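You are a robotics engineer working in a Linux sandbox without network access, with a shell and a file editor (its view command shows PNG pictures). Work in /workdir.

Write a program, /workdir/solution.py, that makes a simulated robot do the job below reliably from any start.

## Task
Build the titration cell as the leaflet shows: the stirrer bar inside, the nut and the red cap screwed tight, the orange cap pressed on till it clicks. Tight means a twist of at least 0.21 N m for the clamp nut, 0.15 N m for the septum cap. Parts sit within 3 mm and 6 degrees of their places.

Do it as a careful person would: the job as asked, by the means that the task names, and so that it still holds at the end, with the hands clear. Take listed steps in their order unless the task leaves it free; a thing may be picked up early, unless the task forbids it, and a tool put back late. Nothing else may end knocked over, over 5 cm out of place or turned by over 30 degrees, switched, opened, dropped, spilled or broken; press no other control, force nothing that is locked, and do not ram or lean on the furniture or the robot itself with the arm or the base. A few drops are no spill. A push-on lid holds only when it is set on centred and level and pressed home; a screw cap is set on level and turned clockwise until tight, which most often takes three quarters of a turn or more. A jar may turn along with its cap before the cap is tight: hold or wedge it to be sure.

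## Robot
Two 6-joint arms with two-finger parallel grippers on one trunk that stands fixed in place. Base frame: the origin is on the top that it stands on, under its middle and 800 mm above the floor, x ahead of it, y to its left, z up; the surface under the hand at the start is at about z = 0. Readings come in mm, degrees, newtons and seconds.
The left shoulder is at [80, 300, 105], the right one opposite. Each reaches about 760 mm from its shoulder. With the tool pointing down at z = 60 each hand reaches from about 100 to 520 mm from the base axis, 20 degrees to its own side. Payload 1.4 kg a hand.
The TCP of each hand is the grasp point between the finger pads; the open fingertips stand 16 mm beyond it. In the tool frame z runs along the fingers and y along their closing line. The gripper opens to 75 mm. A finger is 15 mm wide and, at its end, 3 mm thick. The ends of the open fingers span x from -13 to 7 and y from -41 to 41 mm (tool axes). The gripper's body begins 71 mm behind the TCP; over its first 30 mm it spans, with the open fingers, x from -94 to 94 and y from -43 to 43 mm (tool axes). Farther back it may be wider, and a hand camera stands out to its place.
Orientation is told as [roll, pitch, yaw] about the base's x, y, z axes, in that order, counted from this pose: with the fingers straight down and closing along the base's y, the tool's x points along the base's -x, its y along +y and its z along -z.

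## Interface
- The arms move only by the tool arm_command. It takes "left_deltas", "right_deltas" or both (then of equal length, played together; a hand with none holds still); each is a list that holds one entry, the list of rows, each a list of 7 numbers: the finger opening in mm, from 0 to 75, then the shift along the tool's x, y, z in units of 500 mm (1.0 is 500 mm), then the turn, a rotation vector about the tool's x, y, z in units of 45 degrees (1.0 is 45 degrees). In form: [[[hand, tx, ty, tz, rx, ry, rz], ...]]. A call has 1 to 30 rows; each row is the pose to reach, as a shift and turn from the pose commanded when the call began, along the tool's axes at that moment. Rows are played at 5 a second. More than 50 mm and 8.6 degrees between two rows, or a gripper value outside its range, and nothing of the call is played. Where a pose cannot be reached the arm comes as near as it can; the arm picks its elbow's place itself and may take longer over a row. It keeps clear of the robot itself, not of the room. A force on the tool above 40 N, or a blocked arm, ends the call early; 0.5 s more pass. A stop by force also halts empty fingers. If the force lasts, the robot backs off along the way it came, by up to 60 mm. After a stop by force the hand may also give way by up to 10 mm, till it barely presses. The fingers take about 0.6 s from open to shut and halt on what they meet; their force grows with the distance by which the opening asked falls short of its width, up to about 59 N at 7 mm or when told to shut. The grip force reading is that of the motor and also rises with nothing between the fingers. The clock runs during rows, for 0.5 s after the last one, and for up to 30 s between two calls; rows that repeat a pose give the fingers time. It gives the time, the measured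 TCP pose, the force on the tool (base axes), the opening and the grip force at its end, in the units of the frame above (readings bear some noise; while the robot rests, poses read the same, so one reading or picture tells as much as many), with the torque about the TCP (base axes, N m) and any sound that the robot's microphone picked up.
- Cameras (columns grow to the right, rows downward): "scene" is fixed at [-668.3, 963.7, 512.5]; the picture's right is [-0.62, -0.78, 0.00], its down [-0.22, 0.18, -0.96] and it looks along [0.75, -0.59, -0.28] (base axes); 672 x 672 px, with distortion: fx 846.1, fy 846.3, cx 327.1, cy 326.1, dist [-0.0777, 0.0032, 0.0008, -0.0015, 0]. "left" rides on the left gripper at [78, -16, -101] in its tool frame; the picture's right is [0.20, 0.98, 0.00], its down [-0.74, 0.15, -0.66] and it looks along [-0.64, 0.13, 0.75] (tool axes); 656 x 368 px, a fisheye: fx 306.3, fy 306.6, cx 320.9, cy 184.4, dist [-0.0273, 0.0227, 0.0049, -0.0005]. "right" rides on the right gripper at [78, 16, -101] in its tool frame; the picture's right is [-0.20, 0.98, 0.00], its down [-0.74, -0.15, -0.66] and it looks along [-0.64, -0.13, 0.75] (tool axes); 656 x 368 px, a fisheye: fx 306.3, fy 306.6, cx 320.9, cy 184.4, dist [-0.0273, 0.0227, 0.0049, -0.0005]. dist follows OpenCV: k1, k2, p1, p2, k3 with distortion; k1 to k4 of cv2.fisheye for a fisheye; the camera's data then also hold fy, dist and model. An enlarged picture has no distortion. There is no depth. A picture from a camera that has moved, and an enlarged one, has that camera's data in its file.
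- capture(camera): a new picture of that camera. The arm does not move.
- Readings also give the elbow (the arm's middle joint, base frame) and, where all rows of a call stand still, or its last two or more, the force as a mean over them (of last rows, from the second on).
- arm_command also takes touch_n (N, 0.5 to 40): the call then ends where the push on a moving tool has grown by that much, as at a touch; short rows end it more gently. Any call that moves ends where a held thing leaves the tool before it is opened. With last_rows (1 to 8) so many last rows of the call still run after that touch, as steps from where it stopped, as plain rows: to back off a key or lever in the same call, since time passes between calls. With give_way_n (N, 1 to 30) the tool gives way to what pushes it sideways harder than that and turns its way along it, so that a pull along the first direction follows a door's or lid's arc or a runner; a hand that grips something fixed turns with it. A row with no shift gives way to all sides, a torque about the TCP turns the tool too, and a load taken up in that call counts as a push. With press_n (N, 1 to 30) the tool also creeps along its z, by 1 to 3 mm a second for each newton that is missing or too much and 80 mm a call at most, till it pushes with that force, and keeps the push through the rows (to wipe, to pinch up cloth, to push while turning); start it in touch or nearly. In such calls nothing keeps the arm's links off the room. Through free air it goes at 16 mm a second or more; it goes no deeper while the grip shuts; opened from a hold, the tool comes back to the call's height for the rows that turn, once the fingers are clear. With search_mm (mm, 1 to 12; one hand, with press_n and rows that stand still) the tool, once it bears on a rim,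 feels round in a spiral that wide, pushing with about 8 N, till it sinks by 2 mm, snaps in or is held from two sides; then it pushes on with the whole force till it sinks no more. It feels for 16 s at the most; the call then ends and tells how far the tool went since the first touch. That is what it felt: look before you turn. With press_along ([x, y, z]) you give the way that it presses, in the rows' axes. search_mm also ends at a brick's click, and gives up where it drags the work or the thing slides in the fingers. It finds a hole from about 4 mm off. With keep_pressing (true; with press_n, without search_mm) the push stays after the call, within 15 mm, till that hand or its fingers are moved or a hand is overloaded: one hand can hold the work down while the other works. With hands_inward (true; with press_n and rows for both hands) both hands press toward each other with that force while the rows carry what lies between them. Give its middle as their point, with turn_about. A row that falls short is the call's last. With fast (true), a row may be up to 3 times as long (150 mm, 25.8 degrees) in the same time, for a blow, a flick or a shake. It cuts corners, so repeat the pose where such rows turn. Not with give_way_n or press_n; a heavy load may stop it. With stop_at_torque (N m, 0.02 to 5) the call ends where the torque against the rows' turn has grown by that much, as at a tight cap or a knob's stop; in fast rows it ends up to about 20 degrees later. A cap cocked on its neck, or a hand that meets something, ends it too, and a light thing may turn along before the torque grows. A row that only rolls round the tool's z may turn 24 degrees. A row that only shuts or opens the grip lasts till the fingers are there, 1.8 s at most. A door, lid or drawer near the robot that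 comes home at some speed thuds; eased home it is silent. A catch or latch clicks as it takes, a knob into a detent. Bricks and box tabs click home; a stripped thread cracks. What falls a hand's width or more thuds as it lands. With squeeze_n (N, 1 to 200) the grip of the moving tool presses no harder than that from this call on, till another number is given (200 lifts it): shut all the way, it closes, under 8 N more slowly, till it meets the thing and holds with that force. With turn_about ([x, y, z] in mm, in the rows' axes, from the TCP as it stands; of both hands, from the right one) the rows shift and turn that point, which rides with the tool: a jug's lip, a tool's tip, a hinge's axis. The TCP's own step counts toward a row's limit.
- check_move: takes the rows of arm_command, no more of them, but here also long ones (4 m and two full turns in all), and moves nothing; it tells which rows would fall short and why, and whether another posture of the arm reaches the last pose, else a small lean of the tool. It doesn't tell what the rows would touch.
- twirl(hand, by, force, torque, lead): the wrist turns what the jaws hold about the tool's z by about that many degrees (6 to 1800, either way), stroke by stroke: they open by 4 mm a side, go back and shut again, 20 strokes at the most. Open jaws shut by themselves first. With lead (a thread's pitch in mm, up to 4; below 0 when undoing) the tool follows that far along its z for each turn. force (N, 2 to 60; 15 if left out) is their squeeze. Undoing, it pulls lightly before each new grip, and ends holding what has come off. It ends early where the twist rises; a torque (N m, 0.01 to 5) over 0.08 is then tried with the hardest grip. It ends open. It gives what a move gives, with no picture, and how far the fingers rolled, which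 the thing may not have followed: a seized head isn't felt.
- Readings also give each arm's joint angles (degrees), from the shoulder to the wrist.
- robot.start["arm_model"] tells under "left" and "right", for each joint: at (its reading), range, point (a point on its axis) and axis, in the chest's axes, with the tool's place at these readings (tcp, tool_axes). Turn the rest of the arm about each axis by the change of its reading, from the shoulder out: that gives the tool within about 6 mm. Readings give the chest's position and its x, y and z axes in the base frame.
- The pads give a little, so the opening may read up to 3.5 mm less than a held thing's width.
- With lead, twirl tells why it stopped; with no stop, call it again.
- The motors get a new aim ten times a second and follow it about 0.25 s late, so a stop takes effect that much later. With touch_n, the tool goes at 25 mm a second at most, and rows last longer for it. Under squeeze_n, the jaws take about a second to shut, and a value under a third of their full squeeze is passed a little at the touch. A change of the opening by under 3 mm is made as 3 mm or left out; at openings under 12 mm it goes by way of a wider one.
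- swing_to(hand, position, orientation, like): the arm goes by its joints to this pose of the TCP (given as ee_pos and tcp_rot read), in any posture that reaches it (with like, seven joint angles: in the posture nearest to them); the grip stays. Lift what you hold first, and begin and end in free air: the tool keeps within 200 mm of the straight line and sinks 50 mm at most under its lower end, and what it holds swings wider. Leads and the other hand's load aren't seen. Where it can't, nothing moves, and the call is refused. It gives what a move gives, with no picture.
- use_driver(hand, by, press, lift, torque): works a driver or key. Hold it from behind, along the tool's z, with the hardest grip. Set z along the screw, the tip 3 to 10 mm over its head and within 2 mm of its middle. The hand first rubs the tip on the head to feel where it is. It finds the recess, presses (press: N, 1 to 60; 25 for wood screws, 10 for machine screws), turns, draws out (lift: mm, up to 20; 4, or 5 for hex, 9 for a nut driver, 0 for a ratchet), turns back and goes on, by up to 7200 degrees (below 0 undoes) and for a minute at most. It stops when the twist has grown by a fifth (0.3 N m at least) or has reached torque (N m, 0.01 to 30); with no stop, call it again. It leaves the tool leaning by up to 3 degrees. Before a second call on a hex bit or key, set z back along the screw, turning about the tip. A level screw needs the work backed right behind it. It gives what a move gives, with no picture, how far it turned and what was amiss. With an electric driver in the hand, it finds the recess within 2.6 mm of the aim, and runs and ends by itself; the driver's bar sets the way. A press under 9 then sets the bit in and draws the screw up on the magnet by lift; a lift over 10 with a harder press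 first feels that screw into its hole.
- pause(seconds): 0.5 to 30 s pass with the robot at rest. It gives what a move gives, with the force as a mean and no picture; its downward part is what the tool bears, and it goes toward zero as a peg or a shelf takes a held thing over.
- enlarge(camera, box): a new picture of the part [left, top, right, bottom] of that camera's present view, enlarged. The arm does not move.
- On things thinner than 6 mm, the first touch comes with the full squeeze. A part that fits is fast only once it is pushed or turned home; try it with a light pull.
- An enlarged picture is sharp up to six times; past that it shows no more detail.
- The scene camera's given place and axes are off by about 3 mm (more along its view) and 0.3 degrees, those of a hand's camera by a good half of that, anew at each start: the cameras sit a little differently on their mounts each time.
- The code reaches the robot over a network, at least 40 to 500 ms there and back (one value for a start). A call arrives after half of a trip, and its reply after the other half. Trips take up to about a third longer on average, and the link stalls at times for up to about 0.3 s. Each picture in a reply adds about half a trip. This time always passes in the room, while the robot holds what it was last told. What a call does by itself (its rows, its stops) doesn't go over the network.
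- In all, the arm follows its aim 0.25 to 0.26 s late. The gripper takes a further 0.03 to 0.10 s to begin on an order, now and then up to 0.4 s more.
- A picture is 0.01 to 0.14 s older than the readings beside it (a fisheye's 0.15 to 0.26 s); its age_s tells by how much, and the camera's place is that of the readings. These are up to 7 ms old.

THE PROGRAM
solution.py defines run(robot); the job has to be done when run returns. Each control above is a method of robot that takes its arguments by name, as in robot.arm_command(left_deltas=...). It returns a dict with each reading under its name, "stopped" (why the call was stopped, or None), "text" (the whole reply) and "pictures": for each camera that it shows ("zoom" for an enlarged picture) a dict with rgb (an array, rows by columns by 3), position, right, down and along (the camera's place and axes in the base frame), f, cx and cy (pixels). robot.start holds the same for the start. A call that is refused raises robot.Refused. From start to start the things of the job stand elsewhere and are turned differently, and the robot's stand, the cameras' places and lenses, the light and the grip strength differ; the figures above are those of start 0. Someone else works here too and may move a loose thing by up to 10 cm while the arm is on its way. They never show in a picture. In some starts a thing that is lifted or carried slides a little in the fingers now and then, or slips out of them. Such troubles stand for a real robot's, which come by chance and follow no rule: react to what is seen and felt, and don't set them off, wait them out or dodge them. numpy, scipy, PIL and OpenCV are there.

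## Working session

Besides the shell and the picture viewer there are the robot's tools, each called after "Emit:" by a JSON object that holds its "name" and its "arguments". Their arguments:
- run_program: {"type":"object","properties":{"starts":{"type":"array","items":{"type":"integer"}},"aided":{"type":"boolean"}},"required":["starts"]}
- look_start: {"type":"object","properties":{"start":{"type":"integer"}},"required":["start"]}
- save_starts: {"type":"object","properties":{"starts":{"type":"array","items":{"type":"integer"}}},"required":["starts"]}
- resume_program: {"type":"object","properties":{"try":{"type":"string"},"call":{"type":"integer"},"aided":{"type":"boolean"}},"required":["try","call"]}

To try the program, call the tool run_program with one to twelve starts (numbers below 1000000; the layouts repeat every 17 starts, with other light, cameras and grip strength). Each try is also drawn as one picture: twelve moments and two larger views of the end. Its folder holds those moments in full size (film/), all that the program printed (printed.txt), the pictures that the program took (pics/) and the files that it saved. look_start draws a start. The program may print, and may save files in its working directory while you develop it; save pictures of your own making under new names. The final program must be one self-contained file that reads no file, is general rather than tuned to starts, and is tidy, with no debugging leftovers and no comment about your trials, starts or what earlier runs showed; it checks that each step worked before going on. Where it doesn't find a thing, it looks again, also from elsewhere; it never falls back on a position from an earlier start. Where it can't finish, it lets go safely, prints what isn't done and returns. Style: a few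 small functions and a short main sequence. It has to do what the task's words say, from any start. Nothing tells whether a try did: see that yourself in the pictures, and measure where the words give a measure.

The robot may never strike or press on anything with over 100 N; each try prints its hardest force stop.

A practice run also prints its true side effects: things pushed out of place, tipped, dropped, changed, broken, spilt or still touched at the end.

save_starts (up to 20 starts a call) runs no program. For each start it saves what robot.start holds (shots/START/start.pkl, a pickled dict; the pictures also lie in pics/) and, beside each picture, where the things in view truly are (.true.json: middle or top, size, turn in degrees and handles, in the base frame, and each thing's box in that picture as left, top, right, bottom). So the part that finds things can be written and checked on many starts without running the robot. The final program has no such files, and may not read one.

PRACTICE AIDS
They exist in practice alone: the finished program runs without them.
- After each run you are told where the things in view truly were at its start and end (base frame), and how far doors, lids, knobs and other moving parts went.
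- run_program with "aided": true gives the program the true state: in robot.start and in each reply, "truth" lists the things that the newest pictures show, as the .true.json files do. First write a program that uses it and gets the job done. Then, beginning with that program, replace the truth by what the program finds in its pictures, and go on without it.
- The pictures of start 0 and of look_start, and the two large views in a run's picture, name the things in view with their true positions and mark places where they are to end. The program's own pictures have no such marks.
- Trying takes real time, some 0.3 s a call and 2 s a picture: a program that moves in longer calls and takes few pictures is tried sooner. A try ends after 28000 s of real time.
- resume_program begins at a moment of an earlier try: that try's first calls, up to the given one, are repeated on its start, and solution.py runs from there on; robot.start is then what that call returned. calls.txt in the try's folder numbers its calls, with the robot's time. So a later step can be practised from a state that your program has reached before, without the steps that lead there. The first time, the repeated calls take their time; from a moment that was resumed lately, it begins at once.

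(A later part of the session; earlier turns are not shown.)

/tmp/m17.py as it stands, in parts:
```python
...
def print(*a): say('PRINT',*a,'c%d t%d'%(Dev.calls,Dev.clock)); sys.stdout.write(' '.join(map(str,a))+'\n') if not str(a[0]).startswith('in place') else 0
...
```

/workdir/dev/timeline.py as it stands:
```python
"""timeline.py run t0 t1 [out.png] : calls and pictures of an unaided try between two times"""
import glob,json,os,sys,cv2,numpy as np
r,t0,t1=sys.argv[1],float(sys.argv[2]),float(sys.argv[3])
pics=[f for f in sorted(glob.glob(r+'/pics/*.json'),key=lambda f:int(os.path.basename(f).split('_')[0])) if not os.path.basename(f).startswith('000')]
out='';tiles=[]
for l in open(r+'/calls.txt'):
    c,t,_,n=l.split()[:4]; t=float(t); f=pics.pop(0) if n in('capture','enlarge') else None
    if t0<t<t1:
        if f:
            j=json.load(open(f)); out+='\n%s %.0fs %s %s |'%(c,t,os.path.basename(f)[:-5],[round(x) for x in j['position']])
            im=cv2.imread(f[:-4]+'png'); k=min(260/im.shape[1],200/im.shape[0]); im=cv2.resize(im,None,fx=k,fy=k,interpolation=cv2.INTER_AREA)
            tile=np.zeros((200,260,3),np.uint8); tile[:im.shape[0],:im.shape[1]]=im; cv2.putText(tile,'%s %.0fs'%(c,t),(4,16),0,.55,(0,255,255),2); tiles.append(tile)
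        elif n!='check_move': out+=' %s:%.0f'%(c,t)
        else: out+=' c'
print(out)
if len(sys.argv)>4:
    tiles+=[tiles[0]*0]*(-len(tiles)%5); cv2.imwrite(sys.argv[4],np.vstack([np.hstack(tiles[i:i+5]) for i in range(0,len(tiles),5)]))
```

```bash
cd /workdir && python3 dev/timeline.py runs/043_start464 0 2000 | cut -c1-150 | head -120
```

```text
 1:1 c 3:8 4:9 c 6:15 c 8:22 9:24
10 25s 013_left [256, 220, 327] | c 12:31
13 31s 017_left [162, 55, 357] | c 15:37
16 38s 021_left [99, 12, 377] | c 18:46 19:52
20 52s 027_left [296, 346, 339] | c 22:56
23 56s 030_left [279, 463, 362] | c 25:62 c 27:69 28:71
29 72s 038_right [255, -219, 326] | c 31:79
32 79s 042_right [158, -56, 355] | c 34:84
35 84s 046_right [98, -11, 376] | c 37:92 38:98
39 98s 052_right [294, -344, 341] | c 41:103
42 103s 055_right [278, -460, 362] | c 44:111 c 46:122 47:124
48 124s 064_left [258, 222, 326] | c 50:129
51 129s 068_left [163, 57, 358] | c 53:133
54 133s 071_left [98, 11, 380] | c 56:141 57:147
58 147s 076_left [296, 345, 339] | c 60:151
61 151s 080_left [278, 462, 360] | c 63:156 c 65:164 66:166
67 166s 087_right [254, -221, 327] | c 69:171
70 171s 090_right [158, -55, 356] | c 72:174
73 175s 094_right [101, -13, 375] | c 75:182 76:187
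77 188s 099_right [293, -341, 341] | c 79:191
80 192s 102_right [278, -460, 362] | c 82:197 c 84:207
85 207s 109_zoom [58, 293, 215] | c 87:212 c 89:222
90 222s 115_zoom [113, -122, 246] | c 92:232
93 232s 119_zoom [211, -424, 235] | c 95:241
96 242s 122_zoom [-32, -482, 246] | c 98:249 99:251
100 252s 127_left [257, 222, 325] |
101 253s 128_zoom [257, 222, 325] |
102 254s 129_zoom [257, 222, 325] |
103 255s 130_zoom [257, 222, 325] |
104 256s 131_zoom [257, 222, 325] |
105 257s 132_zoom [257, 222, 325] |
106 258s 133_zoom [257, 222, 325] |
107 259s 134_zoom [257, 222, 325] |
108 260s 135_zoom [257, 222, 325] |
109 262s 136_zoom [257, 221, 325] | c 111:268
112 268s 140_left [162, 55, 360] |
113 269s 141_zoom [162, 55, 360] |
114 272s 142_zoom [161, 55, 360] |
115 274s 143_zoom [161, 55, 360] |
116 275s 144_zoom [161, 55, 360] |
117 276s 145_zoom [161, 55, 360] |
118 278s 146_zoom [161, 55, 360] |
119 280s 148_zoom [161, 55, 360] |
120 281s 149_zoom [161, 55, 360] |
121 282s 150_zoom [161, 55, 360] |
122 283s 151_zoom [161, 55, 360] |
123 284s 152_zoom [161, 55, 360] |
124 286s 153_zoom [161, 55, 360] |
125 287s 154_zoom [161, 55, 360] |
126 289s 155_zoom [161, 55, 360] | c 128:293
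129 293s 158_left [101, 13, 376] |
130 294s 159_zoom [101, 13, 376] |
131 295s 161_zoom [101, 13, 376] |
132 296s 162_zoom [101, 13, 376] |
133 297s 163_zoom [101, 13, 376] |
134 298s 164_zoom [101, 13, 376] |
135 299s 165_zoom [101, 13, 375] |
136 301s 166_zoom [100, 13, 375] |
137 303s 167_zoom [100, 13, 375] | c 139:312 140:317
141 317s 172_left [295, 345, 338] |
142 318s 173_zoom [295, 345, 338] |
143 319s 174_zoom [295, 345, 338] |
144 320s 175_zoom [295, 345, 338] |
145 322s 176_zoom [295, 345, 338] |
146 323s 177_zoom [295, 345, 338] |
147 324s 178_zoom [295, 345, 338] |
148 326s 179_zoom [295, 345, 338] |
149 327s 180_zoom [295, 345, 338] |
150 329s 181_zoom [295, 345, 338] | c 152:334
153 334s 185_left [280, 463, 362] |
154 336s 186_zoom [280, 463, 362] |
155 337s 187_zoom [280, 463, 362] |
156 338s 188_zoom [280, 463, 363] |
157 339s 189_zoom [280, 463, 363] |
158 341s 190_zoom [280, 463, 363] |
159 342s 191_zoom [280, 463, 363] |
160 344s 192_zoom [280, 463, 363] |
161 346s 193_zoom [279, 464, 363] | c 163:352 c 165:359
166 360s 199_right [254, -219, 325] |
167 360s 200_zoom [254, -219, 325] |
168 362s 201_zoom [254, -219, 325] |
169 363s 202_zoom [254, -219, 325] |
170 365s 203_zoom [254, -219, 325] |
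171 368s 204_zoom [254, -218, 326] |
172 369s 206_zoom [254, -218, 326] |
173 370s 207_zoom [254, -218, 326] |
174 371s 208_zoom [254, -218, 326] |
175 373s 209_zoom [254, -219, 326] | c 177:381
178 381s 212_right [164, -56, 356] |
179 382s 213_zoom [164, -56, 356] |
180 384s 214_zoom [164, -56, 356] |
181 386s 215_zoom [164, -56, 356] |
182 389s 216_zoom [164, -56, 356] | c 184:394
185 394s 220_right [99, -14, 377] | c 187:404 188:409
189 409s 224_right [292, -342, 341] | c 191:414
192 414s 228_right [275, -459, 362] | c 194:420 c 196:431
197 432s 233_zoom [57, 291, 214] | c 199:438 c 201:451
202 451s 239_zoom [112, -125, 248] | c 204:463
205 463s 243_zoom [212, -424, 235] | c 207:474
208 474s 246_zoom [-31, -479, 246] | c 210:481 c 212:491
213 491s 252_zoom [97, 105, 256] | c 215:501
216 501s 255_zoom [404, 337, 246] | c 218:510 c 220:520
221 520s 261_zoom [57, -266, 214] | c 223:531
224 531s 264_zoom [175, -440, 224] | c 226:544 227:545
228 546s 269_zoom [65, -198, 243] | c 230:557 231:559
232 559s 273_zoom [-190, -188, 240] | c 234:574 235:580 236:581
237 582s 279_zoom [208, -485, 224] | c 239:596 240:601
241 601s 283_zoom [-140, -242, 246] | c 243:614 244:620
245 620s 288_zoom [60, -273, 218] | 246:628 c 248:637 249:644 250:649 251:650 252:652 253:653 254:654
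255 655s 299_zoom [191, -251, 162] | 256:657 257:658 258:660
259 660s 303_zoom [190, -249, 140] | 260:662
261 662s 305_zoom [190, -250, 126] | 262:664 263:666
264 666s 308_zoom [188, -252, 163] | c 266:676 c 268:684 269:685 270:687 271:688 272:690 273:691 274:692
275 692s 320_zoom [251, 210, 219] |
276 695s 321_zoom [217, -134, 210] | 277:698 278:699 279:700 280:702 281:703
282 703s 327_zoom [251, 210, 218] |
283 704s 328_zoom [216, -134, 202] | 284:706 285:708 286:709 287:710 288:711
289 712s 334_zoom [251, 210, 218] |
290 712s 335_zoom [215, -135, 201] | 291:714 292:716 293:717 294:718 295:720 296:724 297:726 298:728 299:730 c 301:744 302:746 c 304:751 305:752 306:7
307 754s 353_zoom [270, 391, 124] | 308:757 309:758
```

```bash
cd /workdir && cat > /tmp/sept.py <<'E'
import glob,json,os,sys,cv2,numpy as np
for s in (464,466,468,469,478):
    r='runs/043_start%d'%s
    pics=[f for f in sorted(glob.glob(r+'/pics/*.json'),key=lambda f:int(os.path.basename(f).split('_')[0])) if not os.path.basename(f).startswith('000')]
    seq=[]
    for l in open(r+'/calls.txt'):
        c,t,_,n=l.split()[:4]
        if n in('capture','enlarge'):
            f=pics.pop(0); seq.append((int(c),float(t),f))
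    # long gaps without pictures are the screwing
    gaps=[(seq[i+1][0]-seq[i][0],seq[i][0],seq[i][1],seq[i+1][1]) for i in range(len(seq)-1)]
    print(s,[g for g in gaps if g[0]>25])
E
python3 /tmp/sept.py; grep -n -i "septum" solution.py | head -30
```

```text
464 []
466 [(31, 819, 1744.9, 1780.2)]
468 []
469 []
478 []
298:    "septum": Part([turned((3.2, 0), (4, 0.7), (4, 6.1), (7.5, 6.1), (7.5, 15.2), (6.7, 16))], ("grey", 6, 16),
```

```bash
cd /workdir && cat > /tmp/sept.py <<'E'
import glob,json,os,sys,cv2,numpy as np
for s in (464,466,468,469,478):
    r='runs/043_start%d'%s
    pics=[f for f in sorted(glob.glob(r+'/pics/*.json'),key=lambda f:int(os.path.basename(f).split('_')[0])) if not os.path.basename(f).startswith('000')]
    seq=[]
    for l in open(r+'/calls.txt'):
        c,t,_,n=l.split()[:4]
        if n in('capture','enlarge'):
            f=pics.pop(0); seq.append((int(c),float(t),f))
    out=[]
    for c,t,f in seq:
        if t<600: continue
        im=cv2.imread(f[:-4]+'png'); h=cv2.cvtColor(im,cv2.COLOR_BGR2HSV)
        red=(((h[...,0]<5)|(h[...,0]>172))&(h[...,1]>130)&(h[...,2]>50)).mean()
        if red>0.02: out.append('%d:%.0fs:%.2f'%(c,t,red))
    print(s,out[:25])
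E
python3 /tmp/sept.py
```

```text
464 ['721:1650s:0.02', '725:1655s:0.17', '728:1660s:0.21', '730:1662s:0.16', '738:1673s:0.16', '749:1696s:0.03', '756:1707s:0.03', '762:1715s:0.02', '763:1716s:0.03', '770:1728s:0.02', '771:1729s:0.03', '778:1749s:0.05', '785:1770s:0.05', '795:1794s:0.05', '805:1820s:0.05', '815:1845s:0.05', '825:1870s:0.05', '835:1891s:0.04', '846:1908s:0.05', '884:1975s:0.07', '890:1985s:0.02', '891:1986s:0.06', '897:1994s:0.02', '898:1996s:0.06', '907:2010s:0.02']
466 ['690:1458s:0.17', '696:1464s:0.22', '700:1468s:0.23', '704:1474s:0.19', '715:1497s:0.02', '716:1499s:0.04', '722:1506s:0.02', '723:1507s:0.04', '727:1511s:0.02', '728:1512s:0.04', '739:1527s:0.04', '747:1548s:0.07', '754:1567s:0.07', '760:1585s:0.07', '770:1609s:0.07', '780:1631s:0.07', '790:1654s:0.07', '797:1676s:0.07', '804:1699s:0.07', '813:1725s:0.07', '819:1745s:0.06', '850:1780s:0.06', '884:1842s:0.03', '885:1843s:0.08', '891:1852s:0.03']
468 ['800:2225s:0.19', '806:2234s:0.19', '809:2238s:0.19', '812:2244s:0.20', '831:2320s:0.04', '835:2328s:0.05', '842:2339s:0.05', '852:2357s:0.04', '860:2382s:0.02', '866:2404s:0.02', '873:2427s:0.02', '879:2449s:0.02', '889:2476s:0.02', '899:2503s:0.02', '905:2524s:0.04', '925:2556s:0.06', '962:2639s:0.09', '969:2651s:0.09', '976:2662s:0.09', '988:2684s:0.09', '992:2692s:0.09', '996:2702s:0.09', '1000:2711s:0.09', '1065:2851s:0.09', '1069:2860s:0.09']
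469 ['706:1549s:0.03', '726:1608s:0.05', '729:1615s:0.03', '732:1621s:0.05', '735:1628s:0.03', '738:1639s:0.05', '741:1648s:0.03', '750:1673s:0.15', '753:1676s:0.17', '756:1679s:0.19', '764:1690s:0.18', '806:1767s:0.04', '812:1786s:0.04', '822:1810s:0.04', '831:1832s:0.04', '837:1851s:0.04', '847:1875s:0.04', '856:1899s:0.04', '866:1927s:0.04', '923:2040s:0.06', '930:2050s:0.06', '937:2059s:0.06', '950:2078s:0.07', '954:2085s:0.06', '958:2094s:0.06']
478 ['683:1435s:0.17', '687:1440s:0.23', '690:1443s:0.25', '698:1453s:0.23', '710:1480s:0.05', '717:1488s:0.05', '724:1495s:0.05', '735:1510s:0.04', '743:1531s:0.07', '749:1550s:0.07', '755:1568s:0.07', '765:1590s:0.06', '771:1609s:0.06', '781:1632s:0.06', '787:1644s:0.04', '801:1662s:0.03', '836:1731s:0.03', '837:1733s:0.08', '843:1741s:0.02', '844:1742s:0.07', '846:1745s:0.02', '847:1746s:0.07', '857:1760s:0.06', '861:1767s:0.06', '865:1775s:0.06']
```

```bash
cd /workdir && cat > /tmp/sept2.py <<'E'
import glob,json,os,sys,cv2,numpy as np
first={464:725,466:690,468:800,469:750,478:683}
hold={464:749,466:715,468:831,469:790,478:710}
rows=[]
for s in first:
    r='runs/043_start%d'%s
    pics=[f for f in sorted(glob.glob(r+'/pics/*.json'),key=lambda f:int(os.path.basename(f).split('_')[0])) if not os.path.basename(f).startswith('000')]
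    seq=[]
    for l in open(r+'/calls.txt'):
        c,t,_,n=l.split()[:4]
        if n in('capture','enlarge'):
            f=pics.pop(0); seq.append((int(c),float(t),f))
    before=[q for q in seq if q[0]<first[s]][-3:] if s!=469 else [q for q in seq if q[0]<706][-3:]
    after=[q for q in seq if q[0]>=hold[s]-4][:3]
    tiles=[]
    for c,t,f in before+after:
        im=cv2.imread(f[:-4]+'png'); k=min(300/im.shape[1],260/im.shape[0]); im=cv2.resize(im,None,fx=k,fy=k,interpolation=cv2.INTER_AREA)
        tile=np.zeros((260,300,3),np.uint8); tile[:im.shape[0],:im.shape[1]]=im; cv2.putText(tile,'%d #%d %.0fs'%(s,c,t),(4,16),0,.55,(0,255,255),2); tiles.append(tile)
    rows.append(np.hstack(tiles))
cv2.imwrite('/tmp/sept.png',np.vstack(rows))
E
python3 /tmp/sept2.py
```

```text
(no output)
```

View /tmp/sept.png

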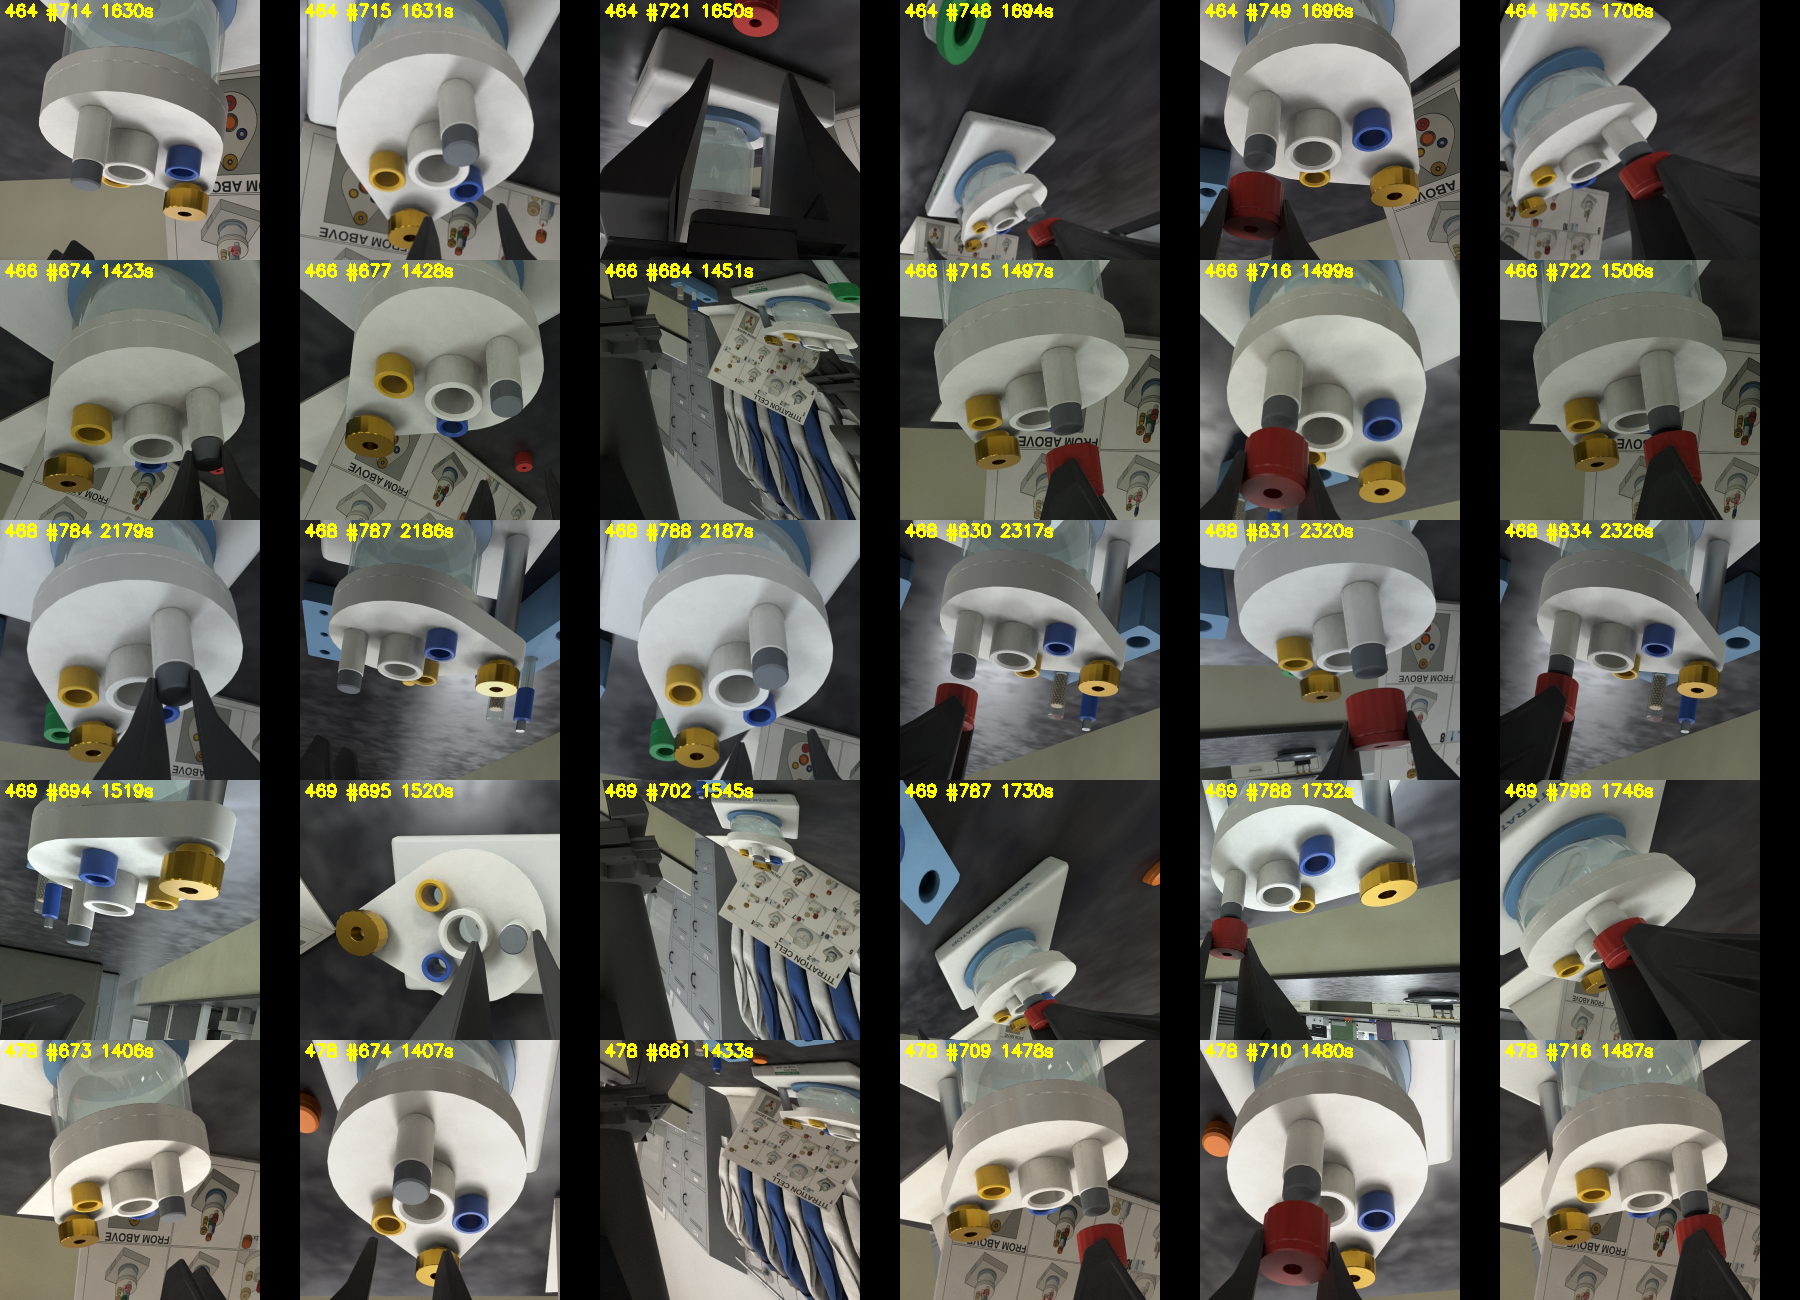

